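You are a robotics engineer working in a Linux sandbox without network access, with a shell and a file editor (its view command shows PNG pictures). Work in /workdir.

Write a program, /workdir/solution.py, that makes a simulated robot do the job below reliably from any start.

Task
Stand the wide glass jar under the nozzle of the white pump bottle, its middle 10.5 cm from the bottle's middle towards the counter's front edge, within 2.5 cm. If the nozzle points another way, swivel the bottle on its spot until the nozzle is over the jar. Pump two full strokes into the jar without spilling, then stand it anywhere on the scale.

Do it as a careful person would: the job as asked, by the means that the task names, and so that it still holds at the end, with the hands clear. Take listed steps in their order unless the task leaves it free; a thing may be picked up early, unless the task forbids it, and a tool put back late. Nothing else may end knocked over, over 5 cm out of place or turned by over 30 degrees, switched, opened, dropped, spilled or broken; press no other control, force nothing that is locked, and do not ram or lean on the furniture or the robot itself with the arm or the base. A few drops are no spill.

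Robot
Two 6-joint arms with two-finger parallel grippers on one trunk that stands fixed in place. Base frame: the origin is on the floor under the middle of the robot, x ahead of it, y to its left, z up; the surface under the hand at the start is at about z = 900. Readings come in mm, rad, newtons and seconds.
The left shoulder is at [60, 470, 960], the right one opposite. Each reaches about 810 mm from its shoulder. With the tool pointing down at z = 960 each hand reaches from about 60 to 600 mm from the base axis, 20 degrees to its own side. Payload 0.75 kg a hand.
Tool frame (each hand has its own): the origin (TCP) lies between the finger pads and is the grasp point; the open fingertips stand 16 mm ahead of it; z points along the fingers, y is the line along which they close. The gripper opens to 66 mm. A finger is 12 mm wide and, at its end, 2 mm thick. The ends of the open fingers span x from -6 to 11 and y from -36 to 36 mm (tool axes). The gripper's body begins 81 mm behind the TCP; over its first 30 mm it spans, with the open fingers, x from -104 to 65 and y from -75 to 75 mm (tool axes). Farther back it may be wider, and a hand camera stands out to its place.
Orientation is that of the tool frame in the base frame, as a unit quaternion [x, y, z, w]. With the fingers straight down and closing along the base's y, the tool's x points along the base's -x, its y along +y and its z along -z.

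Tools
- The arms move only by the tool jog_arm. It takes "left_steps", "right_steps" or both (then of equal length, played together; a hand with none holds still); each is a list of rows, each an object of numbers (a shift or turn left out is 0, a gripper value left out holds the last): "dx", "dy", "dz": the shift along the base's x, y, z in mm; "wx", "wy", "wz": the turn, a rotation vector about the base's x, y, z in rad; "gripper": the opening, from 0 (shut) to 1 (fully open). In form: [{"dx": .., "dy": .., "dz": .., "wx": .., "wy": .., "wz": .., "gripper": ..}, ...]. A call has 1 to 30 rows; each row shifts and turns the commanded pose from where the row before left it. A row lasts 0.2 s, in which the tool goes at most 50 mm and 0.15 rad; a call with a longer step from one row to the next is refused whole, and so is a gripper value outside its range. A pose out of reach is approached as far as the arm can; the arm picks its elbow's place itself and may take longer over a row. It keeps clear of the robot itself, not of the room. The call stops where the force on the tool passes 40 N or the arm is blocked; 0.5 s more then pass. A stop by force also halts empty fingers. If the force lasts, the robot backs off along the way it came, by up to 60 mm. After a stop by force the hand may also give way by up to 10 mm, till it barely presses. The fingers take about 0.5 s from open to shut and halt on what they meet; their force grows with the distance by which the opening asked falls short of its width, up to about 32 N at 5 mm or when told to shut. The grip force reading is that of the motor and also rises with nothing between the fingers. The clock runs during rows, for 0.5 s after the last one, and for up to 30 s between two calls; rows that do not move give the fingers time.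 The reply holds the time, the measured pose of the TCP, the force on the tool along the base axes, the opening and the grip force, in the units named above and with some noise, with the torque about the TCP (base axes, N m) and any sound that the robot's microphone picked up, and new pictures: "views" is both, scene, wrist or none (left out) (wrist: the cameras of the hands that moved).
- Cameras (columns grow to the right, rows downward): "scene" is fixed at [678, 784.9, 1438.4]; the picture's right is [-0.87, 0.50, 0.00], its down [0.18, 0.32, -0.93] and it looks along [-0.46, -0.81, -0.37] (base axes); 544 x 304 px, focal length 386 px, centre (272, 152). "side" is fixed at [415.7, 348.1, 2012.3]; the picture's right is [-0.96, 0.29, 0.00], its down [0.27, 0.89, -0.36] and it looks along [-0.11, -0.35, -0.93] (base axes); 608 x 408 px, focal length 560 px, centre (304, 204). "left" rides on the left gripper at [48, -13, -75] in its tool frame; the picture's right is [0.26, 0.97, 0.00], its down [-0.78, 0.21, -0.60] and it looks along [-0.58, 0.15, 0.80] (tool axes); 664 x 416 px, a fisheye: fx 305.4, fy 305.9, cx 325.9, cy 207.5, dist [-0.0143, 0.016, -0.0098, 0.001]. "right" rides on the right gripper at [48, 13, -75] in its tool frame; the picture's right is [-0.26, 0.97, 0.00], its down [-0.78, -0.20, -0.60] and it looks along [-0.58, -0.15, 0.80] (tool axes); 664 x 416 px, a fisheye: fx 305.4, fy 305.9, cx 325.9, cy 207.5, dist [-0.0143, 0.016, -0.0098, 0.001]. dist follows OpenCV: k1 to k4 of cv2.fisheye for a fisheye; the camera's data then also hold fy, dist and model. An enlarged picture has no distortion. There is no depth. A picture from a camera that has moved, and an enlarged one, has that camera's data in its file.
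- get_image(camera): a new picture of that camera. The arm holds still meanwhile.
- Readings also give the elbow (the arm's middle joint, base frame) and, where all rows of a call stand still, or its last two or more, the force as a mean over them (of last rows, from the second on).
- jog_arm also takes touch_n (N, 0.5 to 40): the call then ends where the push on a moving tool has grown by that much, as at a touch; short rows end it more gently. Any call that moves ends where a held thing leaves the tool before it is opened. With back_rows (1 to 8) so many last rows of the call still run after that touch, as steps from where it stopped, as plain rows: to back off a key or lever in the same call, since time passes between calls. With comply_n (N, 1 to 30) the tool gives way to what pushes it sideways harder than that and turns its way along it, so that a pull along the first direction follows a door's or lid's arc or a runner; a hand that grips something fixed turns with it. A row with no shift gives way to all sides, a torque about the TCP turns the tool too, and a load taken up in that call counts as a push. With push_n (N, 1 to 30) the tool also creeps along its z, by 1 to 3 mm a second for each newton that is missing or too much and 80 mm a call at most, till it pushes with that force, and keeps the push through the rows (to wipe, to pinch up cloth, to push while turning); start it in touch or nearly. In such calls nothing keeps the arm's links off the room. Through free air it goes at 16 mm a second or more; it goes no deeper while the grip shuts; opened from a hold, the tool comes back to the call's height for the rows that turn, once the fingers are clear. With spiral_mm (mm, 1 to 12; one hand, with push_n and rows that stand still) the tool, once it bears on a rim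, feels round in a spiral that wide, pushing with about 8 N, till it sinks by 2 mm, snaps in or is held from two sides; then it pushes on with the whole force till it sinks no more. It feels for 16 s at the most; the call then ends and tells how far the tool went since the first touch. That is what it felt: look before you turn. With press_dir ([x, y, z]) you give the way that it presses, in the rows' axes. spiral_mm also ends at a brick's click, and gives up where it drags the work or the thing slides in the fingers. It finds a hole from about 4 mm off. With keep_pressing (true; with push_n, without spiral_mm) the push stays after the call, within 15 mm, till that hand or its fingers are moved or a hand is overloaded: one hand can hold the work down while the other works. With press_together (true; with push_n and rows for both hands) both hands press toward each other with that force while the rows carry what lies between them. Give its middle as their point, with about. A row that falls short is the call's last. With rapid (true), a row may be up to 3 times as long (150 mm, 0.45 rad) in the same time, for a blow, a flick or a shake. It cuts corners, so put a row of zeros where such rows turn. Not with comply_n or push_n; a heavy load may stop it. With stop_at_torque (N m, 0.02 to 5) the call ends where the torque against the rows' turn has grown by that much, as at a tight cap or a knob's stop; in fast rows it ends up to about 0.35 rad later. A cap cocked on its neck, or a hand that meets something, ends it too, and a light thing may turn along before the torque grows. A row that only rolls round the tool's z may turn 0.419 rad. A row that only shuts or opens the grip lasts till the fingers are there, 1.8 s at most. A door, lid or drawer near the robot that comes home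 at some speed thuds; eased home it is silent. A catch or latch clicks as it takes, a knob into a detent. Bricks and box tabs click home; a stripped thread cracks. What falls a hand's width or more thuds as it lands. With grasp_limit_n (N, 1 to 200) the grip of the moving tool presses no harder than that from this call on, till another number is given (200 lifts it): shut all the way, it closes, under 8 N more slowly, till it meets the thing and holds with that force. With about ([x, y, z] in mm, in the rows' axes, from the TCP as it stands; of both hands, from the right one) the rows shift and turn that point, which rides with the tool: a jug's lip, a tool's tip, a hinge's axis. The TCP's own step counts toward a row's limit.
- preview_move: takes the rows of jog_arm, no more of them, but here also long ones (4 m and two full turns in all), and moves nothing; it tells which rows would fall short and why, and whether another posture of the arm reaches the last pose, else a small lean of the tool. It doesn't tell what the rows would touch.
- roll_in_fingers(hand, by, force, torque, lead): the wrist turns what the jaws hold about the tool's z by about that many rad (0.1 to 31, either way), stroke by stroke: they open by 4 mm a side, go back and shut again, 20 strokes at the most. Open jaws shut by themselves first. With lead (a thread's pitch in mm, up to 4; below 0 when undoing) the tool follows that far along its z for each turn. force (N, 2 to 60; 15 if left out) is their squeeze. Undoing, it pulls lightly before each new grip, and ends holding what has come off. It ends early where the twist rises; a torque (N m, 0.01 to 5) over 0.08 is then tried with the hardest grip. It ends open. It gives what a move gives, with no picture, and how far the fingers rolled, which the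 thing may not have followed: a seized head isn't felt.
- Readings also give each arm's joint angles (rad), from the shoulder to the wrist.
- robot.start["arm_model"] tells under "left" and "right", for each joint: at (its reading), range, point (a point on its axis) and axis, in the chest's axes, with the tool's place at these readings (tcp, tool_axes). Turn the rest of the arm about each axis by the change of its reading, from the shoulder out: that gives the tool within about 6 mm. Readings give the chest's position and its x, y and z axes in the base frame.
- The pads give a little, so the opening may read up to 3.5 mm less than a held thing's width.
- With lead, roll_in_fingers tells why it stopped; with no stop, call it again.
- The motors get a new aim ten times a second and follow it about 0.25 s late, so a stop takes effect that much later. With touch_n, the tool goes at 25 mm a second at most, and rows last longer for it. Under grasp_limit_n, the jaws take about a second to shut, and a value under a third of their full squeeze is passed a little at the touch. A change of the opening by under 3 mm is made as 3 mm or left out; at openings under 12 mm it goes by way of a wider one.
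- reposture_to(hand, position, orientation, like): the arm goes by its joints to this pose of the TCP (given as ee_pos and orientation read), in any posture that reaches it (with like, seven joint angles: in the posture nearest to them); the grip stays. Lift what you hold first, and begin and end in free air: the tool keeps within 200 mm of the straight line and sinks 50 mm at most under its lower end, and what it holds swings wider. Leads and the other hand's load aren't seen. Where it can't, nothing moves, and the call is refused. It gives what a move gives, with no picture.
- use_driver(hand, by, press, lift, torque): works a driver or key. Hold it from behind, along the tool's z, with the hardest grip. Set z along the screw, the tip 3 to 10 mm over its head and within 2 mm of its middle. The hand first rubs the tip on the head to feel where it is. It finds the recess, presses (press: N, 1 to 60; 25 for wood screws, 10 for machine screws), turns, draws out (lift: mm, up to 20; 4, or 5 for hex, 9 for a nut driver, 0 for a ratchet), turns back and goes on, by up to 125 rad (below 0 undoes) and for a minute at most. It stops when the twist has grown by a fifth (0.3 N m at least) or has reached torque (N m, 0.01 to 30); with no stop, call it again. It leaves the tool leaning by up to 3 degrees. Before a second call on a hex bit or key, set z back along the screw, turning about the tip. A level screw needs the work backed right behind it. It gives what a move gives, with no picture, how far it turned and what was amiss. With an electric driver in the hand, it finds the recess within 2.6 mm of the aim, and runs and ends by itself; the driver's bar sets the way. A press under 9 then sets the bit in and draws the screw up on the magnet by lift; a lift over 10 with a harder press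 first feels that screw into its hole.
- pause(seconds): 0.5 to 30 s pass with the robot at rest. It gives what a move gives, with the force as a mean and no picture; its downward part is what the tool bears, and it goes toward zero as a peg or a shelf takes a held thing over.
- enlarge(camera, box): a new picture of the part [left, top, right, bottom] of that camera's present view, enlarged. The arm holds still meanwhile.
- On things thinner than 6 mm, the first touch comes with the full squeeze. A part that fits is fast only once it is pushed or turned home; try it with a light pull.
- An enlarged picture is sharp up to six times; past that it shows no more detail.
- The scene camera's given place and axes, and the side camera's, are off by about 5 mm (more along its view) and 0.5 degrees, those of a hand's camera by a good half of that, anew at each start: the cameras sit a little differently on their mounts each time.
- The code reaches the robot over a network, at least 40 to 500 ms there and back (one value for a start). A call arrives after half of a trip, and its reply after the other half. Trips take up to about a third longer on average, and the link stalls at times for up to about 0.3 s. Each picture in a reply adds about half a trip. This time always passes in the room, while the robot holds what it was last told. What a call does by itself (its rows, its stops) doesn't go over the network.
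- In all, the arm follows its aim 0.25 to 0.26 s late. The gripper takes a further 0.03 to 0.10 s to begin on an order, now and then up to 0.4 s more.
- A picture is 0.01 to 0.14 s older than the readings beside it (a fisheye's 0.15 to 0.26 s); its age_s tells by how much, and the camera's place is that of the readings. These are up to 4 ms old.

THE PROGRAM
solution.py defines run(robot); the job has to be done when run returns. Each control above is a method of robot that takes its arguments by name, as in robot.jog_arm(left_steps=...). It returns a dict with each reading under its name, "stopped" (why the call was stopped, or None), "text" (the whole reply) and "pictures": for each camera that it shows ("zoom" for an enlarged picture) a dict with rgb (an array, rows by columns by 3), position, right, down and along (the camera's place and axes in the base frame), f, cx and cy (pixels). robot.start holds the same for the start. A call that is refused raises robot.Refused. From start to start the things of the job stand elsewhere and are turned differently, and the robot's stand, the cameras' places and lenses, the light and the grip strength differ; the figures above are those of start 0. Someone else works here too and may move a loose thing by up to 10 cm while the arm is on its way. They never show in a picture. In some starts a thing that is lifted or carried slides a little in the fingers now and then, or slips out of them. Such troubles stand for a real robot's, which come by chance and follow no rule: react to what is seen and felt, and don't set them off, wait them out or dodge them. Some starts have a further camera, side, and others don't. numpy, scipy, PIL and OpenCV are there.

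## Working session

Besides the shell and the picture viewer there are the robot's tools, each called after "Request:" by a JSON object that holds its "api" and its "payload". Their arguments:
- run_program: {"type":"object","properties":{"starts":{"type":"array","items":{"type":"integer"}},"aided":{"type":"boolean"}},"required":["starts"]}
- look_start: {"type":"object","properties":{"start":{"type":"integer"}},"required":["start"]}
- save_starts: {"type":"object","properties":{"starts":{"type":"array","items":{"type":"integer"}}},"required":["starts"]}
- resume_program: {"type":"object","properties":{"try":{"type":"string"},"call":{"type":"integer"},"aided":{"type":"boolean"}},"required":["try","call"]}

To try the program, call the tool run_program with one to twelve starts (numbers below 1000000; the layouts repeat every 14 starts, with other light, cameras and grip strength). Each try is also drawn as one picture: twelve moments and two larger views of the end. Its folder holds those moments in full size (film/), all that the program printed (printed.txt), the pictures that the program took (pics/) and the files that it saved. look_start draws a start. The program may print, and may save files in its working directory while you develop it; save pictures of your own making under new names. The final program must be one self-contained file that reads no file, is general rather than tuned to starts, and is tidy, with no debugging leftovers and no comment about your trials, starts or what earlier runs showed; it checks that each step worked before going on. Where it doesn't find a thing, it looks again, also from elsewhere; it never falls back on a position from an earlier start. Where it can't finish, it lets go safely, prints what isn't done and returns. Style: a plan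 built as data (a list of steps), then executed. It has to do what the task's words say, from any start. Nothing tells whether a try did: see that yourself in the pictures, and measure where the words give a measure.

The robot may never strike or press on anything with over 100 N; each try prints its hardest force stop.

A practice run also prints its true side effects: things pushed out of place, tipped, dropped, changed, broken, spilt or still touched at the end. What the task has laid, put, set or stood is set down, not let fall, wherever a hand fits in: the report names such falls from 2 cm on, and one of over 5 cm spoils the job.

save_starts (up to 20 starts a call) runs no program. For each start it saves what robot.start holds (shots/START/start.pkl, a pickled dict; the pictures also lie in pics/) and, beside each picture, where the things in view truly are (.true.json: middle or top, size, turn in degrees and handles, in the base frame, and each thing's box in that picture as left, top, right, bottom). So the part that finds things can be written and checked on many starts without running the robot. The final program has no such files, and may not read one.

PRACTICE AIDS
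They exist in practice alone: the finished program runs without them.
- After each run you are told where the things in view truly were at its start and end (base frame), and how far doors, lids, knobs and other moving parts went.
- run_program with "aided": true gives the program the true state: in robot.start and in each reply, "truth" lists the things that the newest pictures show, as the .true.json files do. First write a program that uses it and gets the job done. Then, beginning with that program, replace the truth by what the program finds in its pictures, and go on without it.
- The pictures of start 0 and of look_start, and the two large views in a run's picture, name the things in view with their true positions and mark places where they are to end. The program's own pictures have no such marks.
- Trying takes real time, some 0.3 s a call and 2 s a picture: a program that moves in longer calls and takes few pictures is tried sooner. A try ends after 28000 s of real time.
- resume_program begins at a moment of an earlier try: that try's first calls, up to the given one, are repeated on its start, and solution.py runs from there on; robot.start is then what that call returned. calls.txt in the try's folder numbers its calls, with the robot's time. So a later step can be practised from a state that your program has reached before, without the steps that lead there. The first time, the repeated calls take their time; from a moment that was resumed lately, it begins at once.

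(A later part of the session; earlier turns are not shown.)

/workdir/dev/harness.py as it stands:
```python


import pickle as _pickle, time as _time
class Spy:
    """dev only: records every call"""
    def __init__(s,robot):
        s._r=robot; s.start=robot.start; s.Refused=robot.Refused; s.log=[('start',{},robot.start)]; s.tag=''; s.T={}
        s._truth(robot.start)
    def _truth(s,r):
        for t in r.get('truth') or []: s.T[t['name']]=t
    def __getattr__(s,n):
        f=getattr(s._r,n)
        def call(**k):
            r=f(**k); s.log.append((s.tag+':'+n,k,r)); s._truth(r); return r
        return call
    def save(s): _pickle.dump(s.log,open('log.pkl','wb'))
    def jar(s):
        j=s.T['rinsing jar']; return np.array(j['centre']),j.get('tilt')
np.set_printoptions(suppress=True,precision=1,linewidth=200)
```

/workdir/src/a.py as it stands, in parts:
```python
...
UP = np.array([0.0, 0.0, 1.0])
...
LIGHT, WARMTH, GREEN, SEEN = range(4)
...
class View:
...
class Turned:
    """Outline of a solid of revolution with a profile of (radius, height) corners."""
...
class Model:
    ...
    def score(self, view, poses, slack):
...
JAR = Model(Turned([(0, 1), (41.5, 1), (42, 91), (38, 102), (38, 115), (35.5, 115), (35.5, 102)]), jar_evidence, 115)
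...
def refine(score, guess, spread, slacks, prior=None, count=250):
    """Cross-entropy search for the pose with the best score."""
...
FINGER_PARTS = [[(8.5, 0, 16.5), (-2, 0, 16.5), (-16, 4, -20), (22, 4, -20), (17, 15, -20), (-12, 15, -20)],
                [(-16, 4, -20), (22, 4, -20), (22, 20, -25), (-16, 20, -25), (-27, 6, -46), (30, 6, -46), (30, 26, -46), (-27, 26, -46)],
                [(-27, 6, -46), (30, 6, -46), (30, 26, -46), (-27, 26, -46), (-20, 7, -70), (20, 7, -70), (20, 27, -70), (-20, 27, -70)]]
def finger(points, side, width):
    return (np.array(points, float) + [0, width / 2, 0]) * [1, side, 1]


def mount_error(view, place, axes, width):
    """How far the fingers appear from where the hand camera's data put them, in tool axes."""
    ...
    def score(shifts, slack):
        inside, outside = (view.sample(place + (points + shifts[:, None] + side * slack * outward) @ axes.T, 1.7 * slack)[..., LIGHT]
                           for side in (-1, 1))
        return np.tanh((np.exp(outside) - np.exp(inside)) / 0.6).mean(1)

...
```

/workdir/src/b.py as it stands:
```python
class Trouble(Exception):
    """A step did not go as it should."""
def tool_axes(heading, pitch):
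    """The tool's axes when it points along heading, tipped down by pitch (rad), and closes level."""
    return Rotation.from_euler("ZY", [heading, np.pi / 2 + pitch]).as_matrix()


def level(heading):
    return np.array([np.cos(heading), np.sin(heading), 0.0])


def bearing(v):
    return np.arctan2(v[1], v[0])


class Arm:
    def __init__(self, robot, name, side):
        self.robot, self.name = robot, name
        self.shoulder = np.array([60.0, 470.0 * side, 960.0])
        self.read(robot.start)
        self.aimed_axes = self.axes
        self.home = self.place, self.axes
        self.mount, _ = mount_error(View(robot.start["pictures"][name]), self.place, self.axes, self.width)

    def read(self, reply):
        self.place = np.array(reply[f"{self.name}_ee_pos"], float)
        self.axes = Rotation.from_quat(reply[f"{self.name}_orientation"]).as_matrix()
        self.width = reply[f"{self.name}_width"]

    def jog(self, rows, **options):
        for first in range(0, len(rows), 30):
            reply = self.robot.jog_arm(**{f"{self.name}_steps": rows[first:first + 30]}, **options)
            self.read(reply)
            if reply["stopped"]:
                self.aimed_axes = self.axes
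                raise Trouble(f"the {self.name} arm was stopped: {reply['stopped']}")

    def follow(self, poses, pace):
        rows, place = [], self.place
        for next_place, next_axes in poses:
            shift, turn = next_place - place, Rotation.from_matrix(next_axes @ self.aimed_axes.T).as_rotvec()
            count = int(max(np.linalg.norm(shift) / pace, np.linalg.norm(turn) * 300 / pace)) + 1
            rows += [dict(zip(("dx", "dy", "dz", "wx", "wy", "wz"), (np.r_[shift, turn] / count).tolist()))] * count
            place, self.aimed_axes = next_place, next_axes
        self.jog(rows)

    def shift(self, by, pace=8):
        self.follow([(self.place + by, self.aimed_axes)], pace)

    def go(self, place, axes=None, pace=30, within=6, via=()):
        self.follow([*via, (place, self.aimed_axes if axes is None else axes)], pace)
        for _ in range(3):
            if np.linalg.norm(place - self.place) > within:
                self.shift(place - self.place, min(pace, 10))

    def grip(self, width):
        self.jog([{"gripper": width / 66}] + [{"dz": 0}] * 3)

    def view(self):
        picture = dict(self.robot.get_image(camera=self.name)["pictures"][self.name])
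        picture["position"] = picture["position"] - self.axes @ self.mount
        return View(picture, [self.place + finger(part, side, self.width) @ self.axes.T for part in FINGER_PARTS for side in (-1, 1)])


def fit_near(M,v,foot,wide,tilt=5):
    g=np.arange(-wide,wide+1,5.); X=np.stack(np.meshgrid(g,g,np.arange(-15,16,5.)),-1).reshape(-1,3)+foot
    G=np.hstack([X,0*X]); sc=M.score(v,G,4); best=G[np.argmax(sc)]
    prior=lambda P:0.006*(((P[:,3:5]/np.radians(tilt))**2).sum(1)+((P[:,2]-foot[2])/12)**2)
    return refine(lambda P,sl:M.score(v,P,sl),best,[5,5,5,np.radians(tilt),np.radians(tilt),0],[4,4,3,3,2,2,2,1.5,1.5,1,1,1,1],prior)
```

View /workdir/v/a.png

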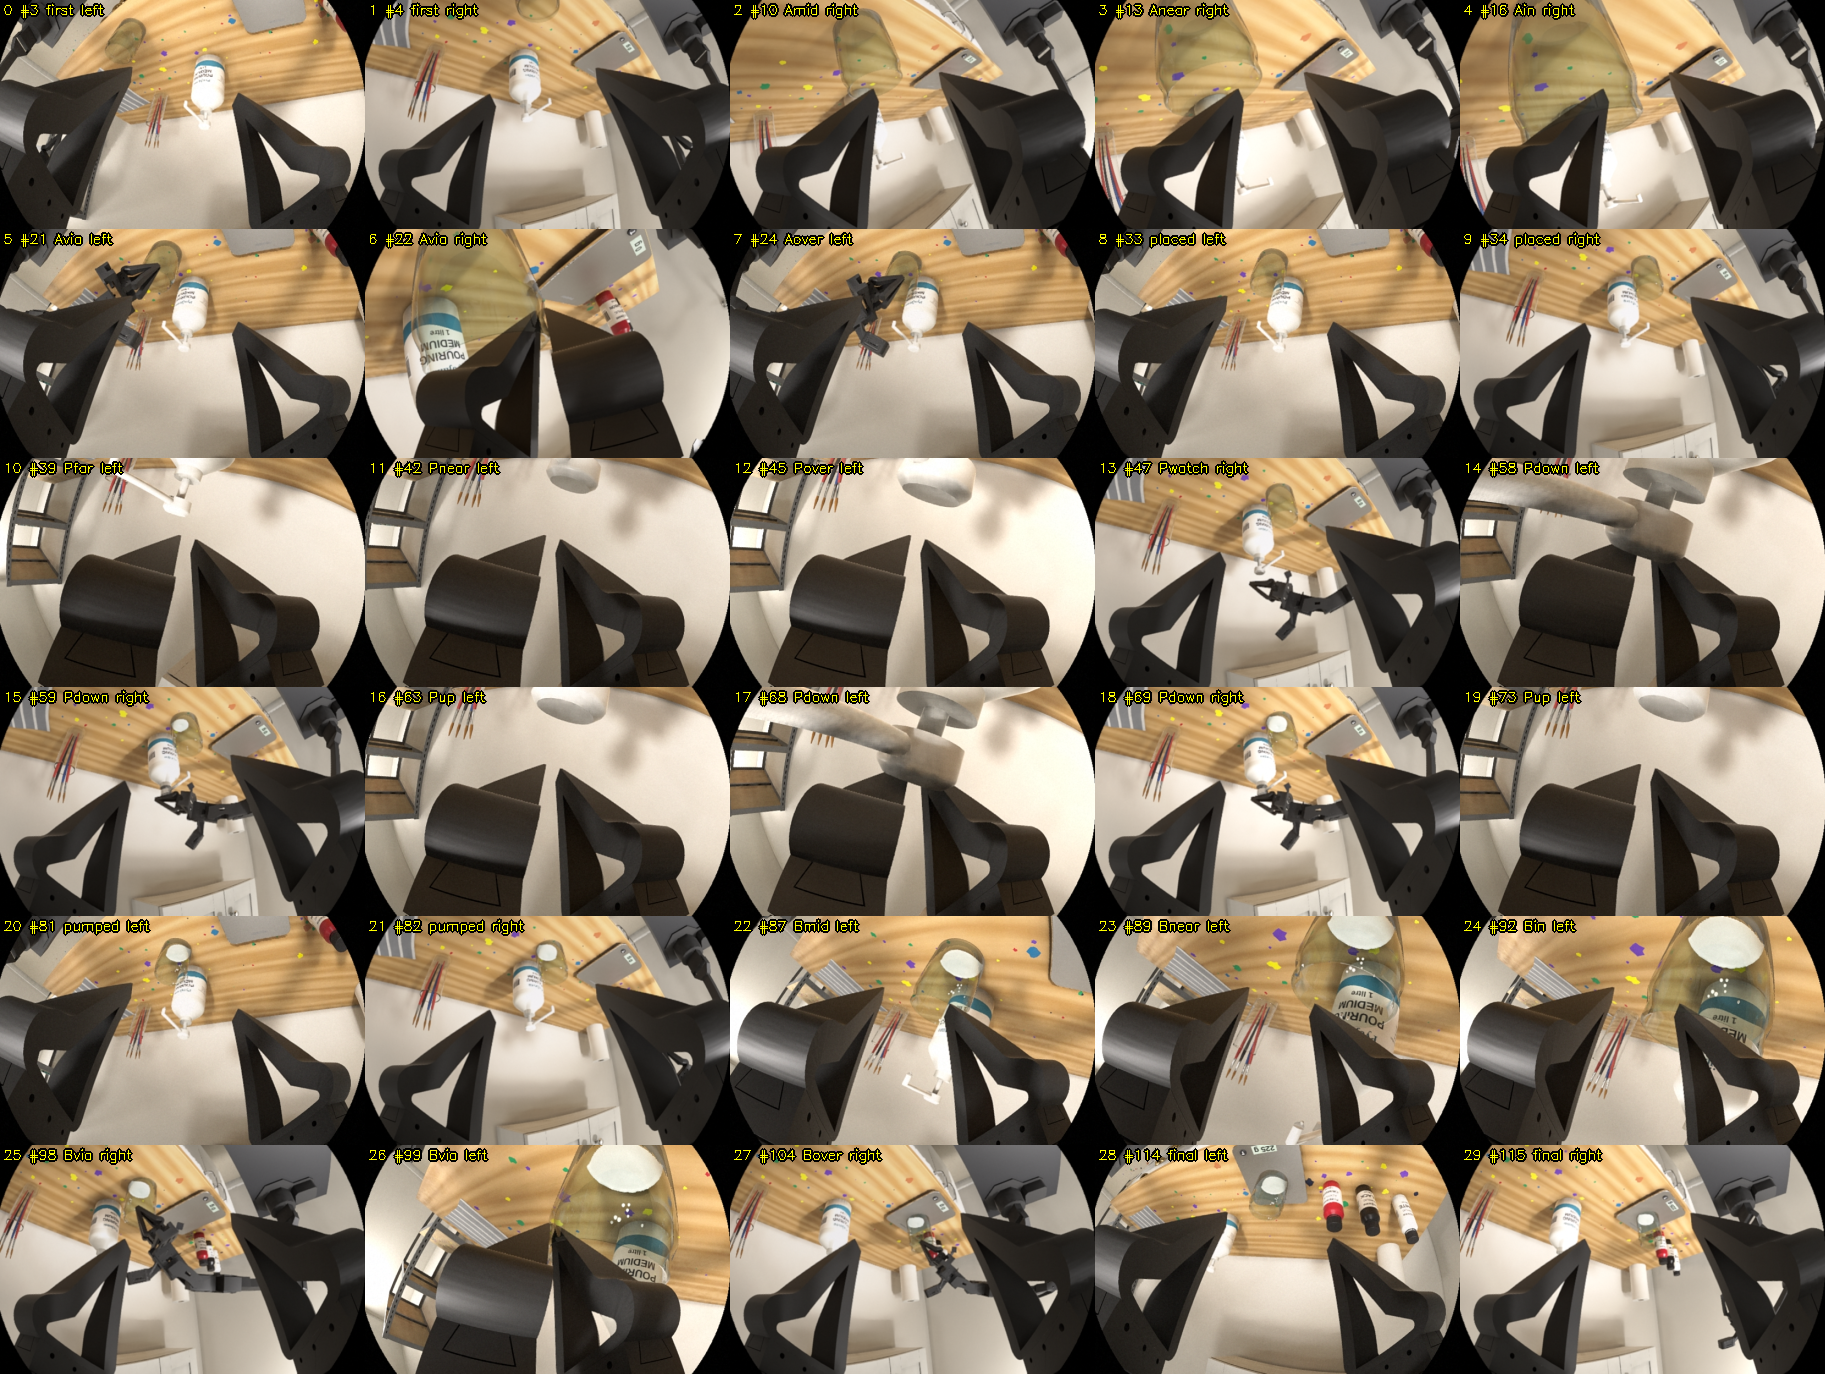

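```bash
cd /workdir; python3 - <<'E'
s=open('src/b.py').read()
a=s.index('class Arm:'); b=s.index('def fit_near')
s=s[:a]+'''class Arm:
    """One arm. Its joints are soft, so every move starts from the measured pose and is corrected by it."""

    def __init__(self, robot, name, side):
        self.robot, self.name = robot, name
        self.shoulder = np.array([60.0, 470.0 * side, 960.0])
        self.read(robot.start)
        self.mount, _ = mount_error(View(robot.start["pictures"][name]), self.place, self.axes, self.width)

    def read(self, reply):
        self.place = np.array(reply[f"{self.name}_ee_pos"], float)
        self.axes = Rotation.from_quat(reply[f"{self.name}_orientation"]).as_matrix()
        self.force = np.array(reply[f"{self.name}_contact_force"], float)
        self.width = reply[f"{self.name}_width"]

    def jog(self, rows, **options):
        for first in range(0, len(rows), 30):
            reply = self.robot.jog_arm(**{f"{self.name}_steps": rows[first:first + 30]}, **options)
            self.read(reply)
            if reply["stopped"]:
                raise Trouble(f"the {self.name} arm was stopped: {reply['stopped']}")

    def shift(self, by, pace, turn=(0, 0, 0)):
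        count = int(max(np.linalg.norm(by), 300 * np.linalg.norm(turn)) / pace) + 1
        self.jog([dict(zip(("dx", "dy", "dz", "wx", "wy", "wz"), (np.r_[by, turn] / count).tolist()))] * count)

    def go(self, place, axes, pace, within, leg=1000):
        legs = int(np.linalg.norm(place - self.place) / leg) + 1
        start, first = self.place, Rotation.from_matrix(self.axes)
        turn = (Rotation.from_matrix(axes) * first.inv()).as_rotvec()
        for done in range(1, legs + 4):
            share = min(done / legs, 1)
            aim = Rotation.from_rotvec(share * turn) * first * Rotation.from_matrix(self.axes).inv()
            self.shift(start + share * (place - start) - self.place, pace, aim.as_rotvec())
            if share == 1 and np.linalg.norm(place - self.place) < within:
                break

    def grip(self, width):
        self.jog([{"gripper": width / 66}] + [{"dz": 0}] * 3)

    def view(self):
        picture = dict(self.robot.get_image(camera=self.name)["pictures"][self.name])
        picture["position"] = picture["position"] - self.axes @ self.mount
        return View(picture, [self.place + finger(part, side, self.width) @ self.axes.T for part in FINGER_PARTS for side in (-1, 1)])


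'''+s[b:]
open('src/b.py','w').write(s)
E
cat > dev/e4.py <<'E'
HEAD=Model(Turned([(44,138),(41,146),(16,170),(16,183),(5,183),(5,210),(15.5,210),(15.5,221),(12,226),(0,226)],4),lambda i,o:np.tanh(np.hypot((i-o)[...,WARMTH]/0.2,(i-o)[...,LIGHT]/0.15))*(i[...,LIGHT]>-1.2),215)
def run(robot):
    r=Spy(robot)
    try: main(r)
    finally: r.save()
def main(r):
    L=Arm(r,'left',1); R_=Arm(r,'right',-1); print('mount',L.mount,R_.mount)
    def jar(): return np.array(r.T['rinsing jar']['centre'])-[0,0,57]
    def bottle(): return np.array([*r.T['pouring medium pump']['handles'][0][:2],900])
    def pan(): return np.array(r.T['kitchen scale pan']['top'])
    def lookout(a,t):
        r.tag='look'; hd=bearing(t-a.shoulder); reach=np.clip(np.linalg.norm((t-a.shoulder)[:2])-230,200,370)
        a.go(a.shoulder*[1,1,0]+reach*level(hd)+1250*UP,tool_axes(hd,np.radians(66)),35,40)
        if a.width<60: a.grip(66)
    def survey(tag,fixed=True):
        r.tag=tag; L.view(); R_.view()
        if fixed: r.get_image(camera='side'); r.get_image(camera='scene')
        print(tag,'jar',jar(),r.jar()[1],'bottle',bottle())
    def pose(a,foot,side,pitch,lean=np.eye(3)):
        rim=foot+115*UP; hd=bearing(rim-a.shoulder)+side*np.arcsin(36.5/np.linalg.norm((rim-a.shoulder)[:2]))
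        f=level(hd); A=Rotation.from_rotvec(side*np.radians(14)*f).as_matrix()@tool_axes(hd,np.radians(pitch))
        return rim+lean@(side*36.5*np.cross(UP,f)+4*UP-5*f),lean@A,f
    def carry(a,w,side,goal,tag):
        pitch=45
        for k in range(4):
            J0=jar(); j=np.r_[J0,0,0,0]; ok=True; lean=np.eye(3)
            for name,up,back in(('mid',60,125),('near',35,10),('in',0,0)):
                r.tag=tag+name; p,A,f=pose(a,j[:3],side,pitch,lean); a.go(p+up*UP-back*f,A,30 if up>50 else 15 if up else 6,10 if up else 2.5,1000 if up else 20)
                if up>50: a.grip(40)
                v=a.view()
                if np.linalg.norm(jar()-J0)>15: ok=False; print('moved',J0,jar()); break
                n,sc=fit_near(JAR,v,j[:3],15); print('  fit',name,round(sc,2),n[:3]-jar(),np.degrees(n[3:5]),'hand-want',a.place-pose(a,n[:3],side,pitch)[0])
                if up and np.linalg.norm(n[:3]-jar())<28: j=n; lean=Rotation.from_rotvec(j[3:]).as_matrix()
            if ok: break
            a.shift(60*UP,10)
        a.grip(0); z0=a.place[2]; bias=j[:3]-J0; print('  shut',a.width,r.jar())
        G=goal()+bias; rise=G[2]-j[2]; h=(max(rise,0)+15)*UP
        try:
            r.tag=tag+'lift'; a.go(a.place+15*UP,A,6,5); print('  lift',a.width,r.jar())
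            via=(G if rise<5 else j[:3])*[1,1,0]+j[2]*UP+[-45,0,0]
            r.tag=tag+'via'; p,A,f=pose(a,via,side,pitch,lean); a.go(p+h,A,12,8,60); w.view(); print('  via',a.width,r.jar())
            r.tag=tag+'over'; p,A,f=pose(a,G*[1,1,0]+j[2]*UP,side,pitch,lean); a.go(p+h,A,12,5,60); w.view(); print('  over',a.width,r.jar(),goal())
            r.tag=tag+'down'; z0+=rise; a.shift((z0-a.place[2]-6)*UP,4); zs=[a.place[2]-z0]
            for i in range(5):
                z=a.place[2]; a.shift(-6*UP,3); zs.append(a.place[2]-z0)
                if z-a.place[2]<2: break
            print('  z',np.array(zs),r.jar()); a.shift(8*UP,8)
        except Trouble as e: print('TROUBLE',e,a.width,r.jar()); a.grip(40); a.go(a.place+40*UP,a.axes,8,8); a.shift(-80*f+30*UP,20); return False
        a.grip(40); a.go(a.place+40*UP,A,8,8); print('  up',r.jar(),goal()); a.shift(-80*f+30*UP,20); return True
    mid=np.array([430.,0,900])
    lookout(L,mid); lookout(R_,mid); survey('first')
    front=lambda:bottle()-[105,0,0]
    for k in range(4):
        carry(R_,L,1,front,'A'); lookout(R_,front()); survey('placed',k==0)
        if np.linalg.norm(jar()-front())<18: break
    B=bottle(); hd=bearing(B-L.shoulder); f=level(hd); A=tool_axes(hd,np.radians(18)); b=np.r_[B,0,0,0]
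    L.grip(8); tcp=lambda:b[:3]+(226+13)*UP-6*f
    for name,up,back in(('far',-5,150),('near',22,60),('over',18,0)):
        r.tag='P'+name; L.go(tcp()+up*UP-back*f,A,25 if back>100 else 10,8); v=L.view()
        g=np.arange(-24,25,4.); X=np.stack(np.meshgrid(g,g,g[2:-2]),-1).reshape(-1,3)+b[:3]; G=np.hstack([X,0*X]); sg=12 if back>100 else 5
        prior=lambda P:0.008*((((P[:,:3]-b[:3])/sg)**2).sum(1)+((P[:,3:5]/np.radians(3))**2).sum(1))
        n,sc=refine(lambda P,sl:HEAD.score(v,P,sl),G[np.argmax(HEAD.score(v,G,3)-prior(G))],[3,3,3,.03,.03,0],[3,2,2,1.5,1.5,1,1,1,1,1],prior)
        print('  head',name,round(sc,2),n[:3]-B,np.degrees(n[3:5]))
        if np.linalg.norm(n[:3]-B)<30: b=n
    p=tcp(); across=np.cross(UP,f)
    for stroke in range(2):
        r.tag='Phover'
        for i in range(2):
            e=(p-L.place)@across
            if abs(e)>2: L.shift(e*across,5)
        r.tag='Pwatch'; R_.view()
        if np.linalg.norm(jar()-front())>22: print('JAR MOVED'); break
        top=L.place.copy(); r.tag='Ppress'; S=np.zeros(3); W=np.zeros(3); zs=[]
        try:
            for i in range(18):
                share=np.clip(L.force@f/15,0,1); arm=top+S-L.shoulder; turn=share*10/(arm@f)*across; sh=np.cross(turn,arm)-(1-share)*10*UP
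                L.shift(sh,5,turn); S+=sh; W+=turn; zs.append(L.place[2]); P=r.T['pouring medium pump']
                print(f'   press {-S[2]:4.0f} share {share:.1f} z {L.place[2]-p[2]:5.1f} r {(L.place-p)@f:5.1f} pitch {-np.degrees(np.arcsin(L.axes[2,2])):4.1f} F {L.force@f:5.1f} {L.force[2]:5.1f} |{np.linalg.norm(L.force):.0f}| now',P['now'],'head',round((np.array(P['handles'][0])-B)@f,1))
                if np.linalg.norm(L.force)>36 or (i>3 and zs[-4]-zs[-1]<1.5 and L.place[2]-p[2]<-12): break
        except Trouble as e: print('TROUBLE',e,L.place-p,r.T['pouring medium pump']['now']); S=L.place-top; W*=0
        r.tag='Pdown'; L.view()
        r.tag='Pup'; L.shift(-S,8,-W); print('   up',L.place-top,r.T['pouring medium pump']['now'],bottle()); r.pause(seconds=1.5)
    r.tag='Pback'; L.shift(-110*f+40*UP,20); lookout(L,front()); survey('pumped',False)
    for k in range(4):
        lookout(R_,pan()); ok=carry(L,R_,-1,pan,'B'); lookout(L,pan()); survey('final',k==0)
        if ok: break
E
cat src/a.py src/b.py dev/harness.py dev/e4.py > solution.py
```

```text
(no output)
```

Request:
{"api": "run_program", "payload": {"starts": [11,6], "aided": true}}

```text
start 11: the program ran to its end; ended at 210 s after 163 calls; force stops 0; side effects: none; picture: runs/010_start11/film.png
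truly, at the start (base frame, mm): rinsing jar middle [360.0, -103.0, 957.0], turned -90.0 degrees; supply counter top [540.0, 50.0, 900.0], turned -90.0 degrees; pouring medium pump middle [576.0, 31.0, 1114.0], slid to -0.0 (shut 0.0, open 20.0); kitchen scale pan top [418.0, 267.0, 918.0], turned -90.0 degrees; lid middle [459.0, 423.0, 1041.0], turned -67.0 degrees; lid middle [468.0, 518.0, 1041.0], turned -98.0 degrees; large paint bottle middle [459.0, 423.0, 974.0], turned -67.0 degrees; large paint bottle middle [468.0, 518.0, 974.0], turned -98.0 degrees; lid middle [490.0, 643.0, 1041.0], turned -94.0 degrees; large paint bottle middle [490.0, 643.0, 974.0], turned -94.0 degrees; kitchen scale middle [400.0, 267.0, 909.0], turned -90.0 degrees; kitchen scale tare button middle [314.0, 212.0, 919.0], slid to -0.0 (shut 0.0, open 2.0); painting rag middle [581.0, -511.0, 901.0], its own corners [[410.0, -369.0, 902.0], [439.0, -671.0, 902.0], [742.0, -647.0, 901.0], [713.0, -346.0, 901.0]], 100% lying open; art brush middle [685.0, -269.0, 1026.0], turned -72.0 degrees
truly, at the end (base frame, mm): rinsing jar middle [422.0, 268.0, 975.0], turned -85.0 degrees; supply counter top [540.0, 50.0, 900.0], turned -90.0 degrees; pouring medium pump middle [576.0, 31.0, 1115.0], slid to -0.0 (shut 0.0, open 20.0); kitchen scale pan top [418.0, 267.0, 918.0], turned -90.0 degrees; lid middle [459.0, 423.0, 1041.0], turned -67.0 degrees; lid middle [468.0, 518.0, 1041.0], turned -98.0 degrees; large paint bottle middle [459.0, 423.0, 974.0], turned -67.0 degrees; kitchen scale tare button middle [314.0, 212.0, 919.0], slid to -0.0 (shut 0.0, open 2.0); kitchen scale middle [400.0, 267.0, 909.0], turned -90.0 degrees; large paint bottle middle [468.0, 518.0, 974.0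], turned -98.0 degrees; lid middle [490.0, 643.0, 1041.0], turned -94.0 degrees
truly, parts that move: pouring medium pump slides from 0 (shut) to 20 (open) mm: -0 at the start, -0 to 20 on the way, -0 at the end; kitchen scale tare button slides from 0 (shut) to 2 (open) mm: -0 at the start, -0 to -0 on the way, -0 at the end

   press   50 share 0.6 z  -5.6 r   3.2 pitch 17.6 F   3.5  11.2 |12| now 5.2 head 0.0
   press   60 share 0.2 z -11.5 r   4.1 pitch 16.8 F  15.3  16.6 |23| now 10.5 head 0.0
   press   70 share 1.0 z -11.6 r   4.4 pitch 16.7 F  -1.3  15.3 |16| now 10.4 head 0.0
   press   80 share 0.0 z -15.4 r   4.7 pitch 16.3 F  10.0  21.1 |23| now 14.0 head 0.0
   press   90 share 0.7 z -16.8 r   4.7 pitch 16.1 F  -6.3  17.9 |19| now 15.3 head 0.0
   press  100 share 0.0 z -20.7 r   5.6 pitch 15.1 F  12.7  26.1 |29| now 19.1 head 1.4
   press  110 share 0.8 z -20.3 r   5.7 pitch 14.9 F  -1.0  24.6 |25| now 18.8 head 1.4
   press  120 share 0.0 z -21.6 r   6.2 pitch 14.1 F   2.1  28.9 |29| now 20.0 head 2.2
   press  130 share 0.1 z -21.7 r   7.0 pitch 13.1 F  13.1  36.3 |39| now 20.0 head 3.0
   up [-0.6 -2.3 -2.6] -0.0 [593.  31. 900.]
pumped jar [489.  48. 900.] 0 bottle [593.  31. 900.]
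  fit mid 0.47 [  6.7 -11.7   5.4] [ 1.2 -4.4] hand-want [-92.6 109.4  57.4]
  fit near 0.44 [ 4.9 -7.   5.4] [ 2.9 -0.2] hand-want [-5.3  2.3 27.7]
  fit in 0.48 [-1.4 -5.1  2.9] [ 1.5 -4.9] hand-want [ 6.3 -1.4  0.8]
  shut 4.3 (array([493.,  46., 958.]), 0)
  lift 4.0 (array([490.,  42., 965.]), 6)
TROUBLE the left arm was stopped: stopped in row 1 (left hand): the held thing left the tool; the commanded pose is now the measured one 0.0 (array([399.,   6., 957.]), 0)
final jar [399.   6. 900.] 0 bottle [593.  31. 900.]
  fit mid 0.52 [ 0.2 -7.8  8.5] [ 1.1 -4.5] hand-want [-72.5 114.1  56.7]
  fit near 0.43 [ 0.5 -4.8  3.7] [ 0.6 -4.8] hand-want [-1.8  8.3 28.9]
  fit in 0.37 [  3.3 -12.2   5.3] [ 4.1 -1.3] hand-want [-4.8  6.4 -5.4]
  shut 4.0 (array([397.,   8., 958.]), 1)
  lift 4.0 (array([395.,   4., 967.]), 2)
TROUBLE the left arm was stopped: stopped in row 5 (left hand): the held thing left the tool; the commanded pose is now the measured one 0.0 (array([346., -12., 957.]), 0)
final jar [346. -12. 900.] 0 bottle [593.  31. 900.]
  fit mid 0.48 [-0.4 -7.4  7.6] [ 0.3 -5.1] hand-want [-59.7 118.8  57.1]
  fit near 0.42 [ 2.4 -5.8  6.4] [-1.4 -9.2] hand-want [-6.7  6.1 30.6]
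  fit in 0.4 [  8.9 -16.3   7.8] [ 7.2 -0.1] hand-want [-7.9 10.  -6.4]
  shut 4.0 (array([347., -11., 958.]), 0)
  lift 4.0 (array([349., -12., 969.]), 1)
  via 4.0 (array([306., -13., 987.]), 1)
  over 4.0 (array([419., 259., 993.]), 5) [418. 267. 918.]
  z [4.1 2.9] (array([419., 258., 979.]), 6)
  up (array([422., 268., 975.]), 0) [418. 267. 918.]
final jar [422. 268. 918.] 0 bottle [593.  31. 900.]

start 6: the program ran to its end; ended at 153 s after 124 calls; force stops 0; side effects: none; picture: runs/010_start6/film.png
truly, at the start (base frame, mm): rinsing jar middle [295.0, -118.0, 957.0], turned -176.0 degrees; supply counter top [490.0, 50.0, 900.0], turned -90.0 degrees; pouring medium pump middle [511.0, 63.0, 1114.0], slid to -0.0 (shut 0.0, open 20.0); kitchen scale pan top [357.0, 250.0, 918.0], turned -90.0 degrees; lid middle [407.0, 501.0, 1041.0], turned -98.0 degrees; lid middle [397.0, 406.0, 1041.0], turned -67.0 degrees; large paint bottle middle [407.0, 501.0, 974.0], turned -98.0 degrees; large paint bottle middle [397.0, 406.0, 974.0], turned -67.0 degrees; lid middle [428.0, 626.0, 1041.0], turned -94.0 degrees; large paint bottle middle [428.0, 626.0, 974.0], turned -94.0 degrees; kitchen scale middle [339.0, 250.0, 909.0], turned -90.0 degrees; painting rag middle [531.0, -511.0, 901.0], its own corners [[360.0, -369.0, 902.0], [389.0, -671.0, 902.0], [692.0, -647.0, 901.0], [663.0, -346.0, 901.0]], 100% lying open; kitchen scale tare button middle [253.0, 195.0, 919.0], slid to -0.0 (shut 0.0, open 2.0); art brush middle [635.0, -269.0, 1026.0], turned -72.0 degrees; art brush middle [645.0, -262.0, 1026.0], turned -40.0 degrees; art brush middle [650.0, -245.0, 1026.0], turned 8.0 degrees
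truly, at the end (base frame, mm): rinsing jar middle [357.0, 256.0, 975.0], turned -171.0 degrees; supply counter top [490.0, 50.0, 900.0], turned -90.0 degrees; pouring medium pump middle [511.0, 63.0, 1115.0], slid to -0.0 (shut 0.0, open 20.0); kitchen scale pan top [357.0, 250.0, 918.0], turned -90.0 degrees; lid middle [397.0, 406.0, 1041.0], turned -67.0 degrees; lid middle [407.0, 501.0, 1041.0], turned -98.0 degrees; large paint bottle middle [397.0, 406.0, 974.0], turned -67.0 degrees; kitchen scale tare button middle [253.0, 195.0, 919.0], slid to -0.0 (shut 0.0, open 2.0); large paint bottle middle [407.0, 501.0, 974.0], turned -98.0 degrees; kitchen scale middle [339.0, 250.0, 909.0], turned -90.0 degrees; lid middle [428.0, 626.0, 1041.0], turned -94.0 degrees; large paint bottle middle [428.0, 626.0, 974.0], turned -94.0 degrees
truly, parts that move: pouring medium pump slides from 0 (shut) to 20 (open) mm: -0 at the start, -0 to 20 on the way, -0 at the end; kitchen scale tare button slides from 0 (shut) to 2 (open) mm: -0 at the start, -0 to -0 on the way, -0 at the end
6.0 F   8.4  15.8 |18| now 10.5 head 0.0
   press   70 share 0.6 z -12.2 r   0.1 pitch 15.7 F   6.5  19.8 |21| now 12.4 head 0.0
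   press   80 share 0.4 z -16.4 r  -0.5 pitch 15.5 F  10.0  21.7 |24| now 16.6 head 0.0
   press   90 share 0.7 z -17.0 r  -0.4 pitch 15.0 F   1.8  21.9 |22| now 17.3 head 0.0
   press  100 share 0.1 z -19.9 r   1.4 pitch 14.5 F  -3.6  25.3 |26| now 19.3 head 0.0
   press  110 share 0.0 z -21.1 r   1.5 pitch 13.4 F   3.5  30.6 |31| now 20.0 head 0.0
   press  120 share 0.2 z -21.3 r   1.5 pitch 12.6 F  -1.5  33.4 |34| now 20.0 head 0.0
   press  130 share 0.0 z -21.4 r   1.5 pitch 11.5 F  -1.6  37.6 |38| now 20.0 head 0.0
   up [  5.3  -0.8 -13.5] -0.0 [528.  63. 900.]
   press   10 share 0.0 z   4.3 r   0.4 pitch 19.1 F  16.4   6.0 |17| now -0.0 head 0.0
   press   20 share 1.0 z   3.3 r   0.5 pitch 18.7 F   8.2   7.2 |11| now -0.0 head 0.0
   press   30 share 0.5 z   0.3 r   0.6 pitch 18.7 F   6.0   8.5 |10| now 1.2 head 0.0
   press   40 share 0.4 z  -3.0 r   1.0 pitch 18.0 F   4.7  10.9 |12| now 4.2 head 0.0
   press   50 share 0.3 z  -6.3 r   0.8 pitch 17.8 F   5.4  13.3 |14| now 7.2 head 0.0
   press   60 share 0.4 z  -9.5 r   1.6 pitch 17.3 F   4.6  16.1 |17| now 9.9 head 0.0
   press   70 share 0.3 z -13.4 r   1.5 pitch 16.5 F   5.4  17.3 |18| now 13.4 head 0.0
   press   80 share 0.4 z -14.6 r   2.3 pitch 16.0 F   1.9  20.8 |21| now 14.4 head 0.0
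   press   90 share 0.1 z -17.6 r   2.1 pitch 15.5 F   1.2  19.5 |20| now 17.6 head 0.0
   press  100 share 0.1 z -20.3 r   1.8 pitch 14.6 F   8.7  26.8 |28| now 19.8 head 0.0
   press  110 share 0.6 z -20.7 r   1.9 pitch 14.2 F  -5.1  26.9 |27| now 20.0 head 0.0
   press  120 share 0.0 z -20.8 r   1.9 pitch 13.2 F   4.1  34.6 |35| now 20.0 head 0.0
   press  130 share 0.3 z -20.9 r   1.8 pitch 12.2 F   1.9  38.4 |38| now 20.0 head 0.0
   up [ 0.   0.2 -4.5] -0.0 [528.  63. 900.]
pumped jar [425.  63. 900.] 0 bottle [528.  63. 900.]
  fit mid 0.47 [ 0.2 -5.1  3.2] [ 2.  -4.3] hand-want [-80.4 104.   62. ]
  fit near 0.39 [ 3.1 -1.4  1.8] [ 1.7 -3.1] hand-want [-9.3  7.9 24.5]
  fit in 0.39 [ 10.1 -11.    4.5] [8.3 3.2] hand-want [-6.  10.  -9.1]
  shut 4.1 (array([422.,  69., 958.]), 1)
  lift 3.8 (array([422.,  65., 974.]), 1)
  via 3.8 (array([375.,  67., 993.]), 1)
  over 3.8 (array([355., 252., 997.]), 3) [357. 250. 918.]
  z [5.6 3.1 2.3] (array([356., 250., 978.]), 4)
  up (array([357., 256., 975.]), 0) [357. 250. 918.]
final jar [357. 256. 918.] 0 bottle [528.  63. 900.]
```

```bash
cd /workdir; cat runs/010*/printed.txt
```

```text
mount [ 1.   2.4 -2.3] [-0.8 -0.7 -1.3]
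first jar [ 360. -103.  900.] 0 bottle [593.  31. 900.]
  fit mid 0.55 [ 0.9 -2.6 -8.5] [0.1 3.4] hand-want [-73.2 -93.7  63.9]
  fit near 0.47 [ 0.5 -0.6 -4.6] [ 0.9 -0.1] hand-want [ -7.6 -16.4  34.4]
  fit in 0.41 [ 5.6  3.6 -4.1] [-0.2  2. ] hand-want [-4.4 -4.1  0.8]
  shut 5.3 (array([ 357., -106.,  958.]), 0)
  lift 5.3 (array([ 357., -102.,  974.]), 2)
  via 4.0 (array([442.,  39., 968.]), 6)
  over 4.0 (array([486.,  41., 969.]), 7) [488.  31. 900.]
  z [5.4 4.1] (array([487.,  45., 961.]), 6)
  up (array([489.,  48., 957.]), 0) [488.  31. 900.]
placed jar [489.  48. 900.] 0 bottle [593.  31. 900.]
  head far 0.54 [-8.9 -4.8  8.2] [ 2.9 -1.9]
  head near 0.7 [-5.3 -4.7  7.2] [ 3.1 -3.8]
  head over 0.56 [-2.5 -3.8  5. ] [ 1.9 -1.2]
   press   10 share 0.0 z  14.1 r  -0.4 pitch 17.8 F   7.8   5.9 |10| now -0.0 head 0.0
   press   20 share 0.5 z   7.9 r  -0.2 pitch 17.9 F   3.3   7.1 |8| now -0.0 head 0.0
   press   30 share 0.2 z  -1.2 r   0.7 pitch 17.6 F  -2.6   3.2 |4| now 1.9 head 0.0
   press   40 share 0.0 z  -6.1 r   1.6 pitch 17.2 F  13.2  12.1 |18| now 5.9 head 0.0
   press   50 share 0.9 z  -7.2 r   1.9 pitch 16.9 F  -5.7   5.1 |8| now 6.8 head 0.0
   press   60 share 0.0 z -10.7 r   2.3 pitch 16.4 F  12.9  16.5 |21| now 9.9 head 0.0
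   press   70 share 0.9 z -12.5 r   2.5 pitch 16.0 F   7.4  16.3 |18| now 11.6 head 0.0
   press   80 share 0.5 z -16.2 r   2.8 pitch 15.8 F  14.8  21.1 |26| now 14.9 head 0.0
   press   90 share 1.0 z -16.4 r   2.8 pitch 15.6 F   1.5  21.5 |22| now 15.1 head 0.0
   press  100 share 0.1 z -17.9 r   3.4 pitch 14.8 F  -2.0  21.1 |21| now 16.5 head 0.8
   press  110 share 0.0 z -21.4 r   3.2 pitch 14.5 F   8.7  28.8 |30| now 20.0 head 0.8
   press  120 share 0.6 z -21.5 r   3.7 pitch 13.6 F   8.5  32.6 |34| now 20.0 head 1.4
   press  130 share 0.6 z -21.7 r   3.9 pitch 13.2 F  -1.9  31.2 |31| now 20.0 head 2.2
   press  140 share 0.0 z -21.9 r   4.6 pitch 12.3 F   6.1  38.1 |39| now 20.0 head 2.2
   up [ 3.6  2.6 -0.7] -0.0 [593.  31. 900.]
   press   10 share 0.0 z  15.8 r   0.8 pitch 18.1 F   7.9   6.8 |10| now -0.0 head 0.0
   press   20 share 0.5 z   6.7 r   1.4 pitch 18.1 F   7.5   7.9 |11| now -0.0 head 0.0
   press   30 share 0.5 z  -0.4 r   2.0 pitch 18.1 F   7.8   7.8 |11| now 0.9 head 0.0
   press   40 share 0.5 z  -4.1 r   2.9 pitch 17.7 F   9.0  10.4 |14| now 4.2 head 0.0
   press   50 share 0.6 z  -5.6 r   3.2 pitch 17.6 F   3.5  11.2 |12| now 5.2 head 0.0
   press   60 share 0.2 z -11.5 r   4.1 pitch 16.8 F  15.3  16.6 |23| now 10.5 head 0.0
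   press   70 share 1.0 z -11.6 r   4.4 pitch 16.7 F  -1.3  15.3 |16| now 10.4 head 0.0
   press   80 share 0.0 z -15.4 r   4.7 pitch 16.3 F  10.0  21.1 |23| now 14.0 head 0.0
   press   90 share 0.7 z -16.8 r   4.7 pitch 16.1 F  -6.3  17.9 |19| now 15.3 head 0.0
   press  100 share 0.0 z -20.7 r   5.6 pitch 15.1 F  12.7  26.1 |29| now 19.1 head 1.4
   press  110 share 0.8 z -20.3 r   5.7 pitch 14.9 F  -1.0  24.6 |25| now 18.8 head 1.4
   press  120 share 0.0 z -21.6 r   6.2 pitch 14.1 F   2.1  28.9 |29| now 20.0 head 2.2
   press  130 share 0.1 z -21.7 r   7.0 pitch 13.1 F  13.1  36.3 |39| now 20.0 head 3.0
   up [-0.6 -2.3 -2.6] -0.0 [593.  31. 900.]
pumped jar [489.  48. 900.] 0 bottle [593.  31. 900.]
  fit mid 0.47 [  6.7 -11.7   5.4] [ 1.2 -4.4] hand-want [-92.6 109.4  57.4]
  fit near 0.44 [ 4.9 -7.   5.4] [ 2.9 -0.2] hand-want [-5.3  2.3 27.7]
  fit in 0.48 [-1.4 -5.1  2.9] [ 1.5 -4.9] hand-want [ 6.3 -1.4  0.8]
  shut 4.3 (array([493.,  46., 958.]), 0)
  lift 4.0 (array([490.,  42., 965.]), 6)
TROUBLE the left arm was stopped: stopped in row 1 (left hand): the held thing left the tool; the commanded pose is now the measured one 0.0 (array([399.,   6., 957.]), 0)
final jar [399.   6. 900.] 0 bottle [593.  31. 900.]
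  fit mid 0.52 [ 0.2 -7.8  8.5] [ 1.1 -4.5] hand-want [-72.5 114.1  56.7]
  fit near 0.43 [ 0.5 -4.8  3.7] [ 0.6 -4.8] hand-want [-1.8  8.3 28.9]
  fit in 0.37 [  3.3 -12.2   5.3] [ 4.1 -1.3] hand-want [-4.8  6.4 -5.4]
  shut 4.0 (array([397.,   8., 958.]), 1)
  lift 4.0 (array([395.,   4., 967.]), 2)
TROUBLE the left arm was stopped: stopped in row 5 (left hand): the held thing left the tool; the commanded pose is now the measured one 0.0 (array([346., -12., 957.]), 0)
final jar [346. -12. 900.] 0 bottle [593.  31. 900.]
  fit mid 0.48 [-0.4 -7.4  7.6] [ 0.3 -5.1] hand-want [-59.7 118.8  57.1]
  fit near 0.42 [ 2.4 -5.8  6.4] [-1.4 -9.2] hand-want [-6.7  6.1 30.6]
  fit in 0.4 [  8.9 -16.3   7.8] [ 7.2 -0.1] hand-want [-7.9 10.  -6.4]
  shut 4.0 (array([347., -11., 958.]), 0)
  lift 4.0 (array([349., -12., 969.]), 1)
  via 4.0 (array([306., -13., 987.]), 1)
  over 4.0 (array([419., 259., 993.]), 5) [418. 267. 918.]
  z [4.1 2.9] (array([419., 258., 979.]), 6)
  up (array([422., 268., 975.]), 0) [418. 267. 918.]
final jar [422. 268. 918.] 0 bottle [593.  31. 900.]
mount [-1.1 -1.1 -3.2] [-2.6  1.5 -5.4]
first jar [ 295. -118.  900.] 0 bottle [528.  63. 900.]
  fit mid 0.54 [ 5.1  7.3 -2.7] [-2.4 -6.9] hand-want [ -60.3 -112.7   63.4]
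  fit near 0.5 [3.2 4.9 2. ] [-2.3 -6.1] hand-want [-3.7 -4.1 26.4]
  fit in 0.42 [0.7 4.7 0.4] [-0.3 -4.6] hand-want [ 3.4  0.5 -1.8]
  shut 3.8 (array([ 298., -124.,  958.]), 1)
  lift 3.8 (array([ 297., -122.,  971.]), 1)
  via 3.8 (array([379.,  62., 970.]), 1)
  over 3.8 (array([422.,  63., 973.]), 2) [423.  63. 900.]
  z [1.4 0.6] (array([424.,  63., 959.]), 2)
  up (array([425.,  63., 957.]), 0) [423.  63. 900.]
placed jar [425.  63. 900.] 0 bottle [528.  63. 900.]
  head far 0.54 [-4.9  2.2 -1.6] [ 3.6 -0.8]
  head near 0.62 [-1.5  1.5  0.4] [ 4.6 -2.6]
  head over 0.53 [ 3.1 -0.1 -0.9] [2.  0.1]
   press   10 share 0.0 z  16.4 r  -3.4 pitch 17.8 F   5.5   6.7 |9| now -0.0 head 0.0
   press   20 share 0.4 z   8.8 r  -2.8 pitch 17.6 F   4.2   6.7 |8| now -0.0 head 0.0
   press   30 share 0.3 z   0.7 r  -1.5 pitch 17.8 F   4.3   7.9 |9| now 0.8 head 0.0
   press   40 share 0.3 z  -2.8 r  -1.3 pitch 17.2 F   3.8  10.1 |11| now 3.9 head 0.0
   press   50 share 0.3 z  -5.8 r  -0.2 pitch 16.7 F   4.1  12.8 |13| now 6.7 head 0.0
   press   60 share 0.3 z -10.1 r   0.2 pitch 16.0 F   8.4  15.8 |18| now 10.5 head 0.0
   press   70 share 0.6 z -12.2 r   0.1 pitch 15.7 F   6.5  19.8 |21| now 12.4 head 0.0
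   press   80 share 0.4 z -16.4 r  -0.5 pitch 15.5 F  10.0  21.7 |24| now 16.6 head 0.0
   press   90 share 0.7 z -17.0 r  -0.4 pitch 15.0 F   1.8  21.9 |22| now 17.3 head 0.0
   press  100 share 0.1 z -19.9 r   1.4 pitch 14.5 F  -3.6  25.3 |26| now 19.3 head 0.0
   press  110 share 0.0 z -21.1 r   1.5 pitch 13.4 F   3.5  30.6 |31| now 20.0 head 0.0
   press  120 share 0.2 z -21.3 r   1.5 pitch 12.6 F  -1.5  33.4 |34| now 20.0 head 0.0
   press  130 share 0.0 z -21.4 r   1.5 pitch 11.5 F  -1.6  37.6 |38| now 20.0 head 0.0
   up [  5.3  -0.8 -13.5] -0.0 [528.  63. 900.]
   press   10 share 0.0 z   4.3 r   0.4 pitch 19.1 F  16.4   6.0 |17| now -0.0 head 0.0
   press   20 share 1.0 z   3.3 r   0.5 pitch 18.7 F   8.2   7.2 |11| now -0.0 head 0.0
   press   30 share 0.5 z   0.3 r   0.6 pitch 18.7 F   6.0   8.5 |10| now 1.2 head 0.0
   press   40 share 0.4 z  -3.0 r   1.0 pitch 18.0 F   4.7  10.9 |12| now 4.2 head 0.0
   press   50 share 0.3 z  -6.3 r   0.8 pitch 17.8 F   5.4  13.3 |14| now 7.2 head 0.0
   press   60 share 0.4 z  -9.5 r   1.6 pitch 17.3 F   4.6  16.1 |17| now 9.9 head 0.0
   press   70 share 0.3 z -13.4 r   1.5 pitch 16.5 F   5.4  17.3 |18| now 13.4 head 0.0
   press   80 share 0.4 z -14.6 r   2.3 pitch 16.0 F   1.9  20.8 |21| now 14.4 head 0.0
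   press   90 share 0.1 z -17.6 r   2.1 pitch 15.5 F   1.2  19.5 |20| now 17.6 head 0.0
   press  100 share 0.1 z -20.3 r   1.8 pitch 14.6 F   8.7  26.8 |28| now 19.8 head 0.0
   press  110 share 0.6 z -20.7 r   1.9 pitch 14.2 F  -5.1  26.9 |27| now 20.0 head 0.0
   press  120 share 0.0 z -20.8 r   1.9 pitch 13.2 F   4.1  34.6 |35| now 20.0 head 0.0
   press  130 share 0.3 z -20.9 r   1.8 pitch 12.2 F   1.9  38.4 |38| now 20.0 head 0.0
   up [ 0.   0.2 -4.5] -0.0 [528.  63. 900.]
pumped jar [425.  63. 900.] 0 bottle [528.  63. 900.]
  fit mid 0.47 [ 0.2 -5.1  3.2] [ 2.  -4.3] hand-want [-80.4 104.   62. ]
  fit near 0.39 [ 3.1 -1.4  1.8] [ 1.7 -3.1] hand-want [-9.3  7.9 24.5]
  fit in 0.39 [ 10.1 -11.    4.5] [8.3 3.2] hand-want [-6.  10.  -9.1]
  shut 4.1 (array([422.,  69., 958.]), 1)
  lift 3.8 (array([422.,  65., 974.]), 1)
  via 3.8 (array([375.,  67., 993.]), 1)
  over 3.8 (array([355., 252., 997.]), 3) [357. 250. 918.]
  z [5.6 3.1 2.3] (array([356., 250., 978.]), 4)
  up (array([357., 256., 975.]), 0) [357. 250. 918.]
final jar [357. 256. 918.] 0 bottle [528.  63. 900.]
```

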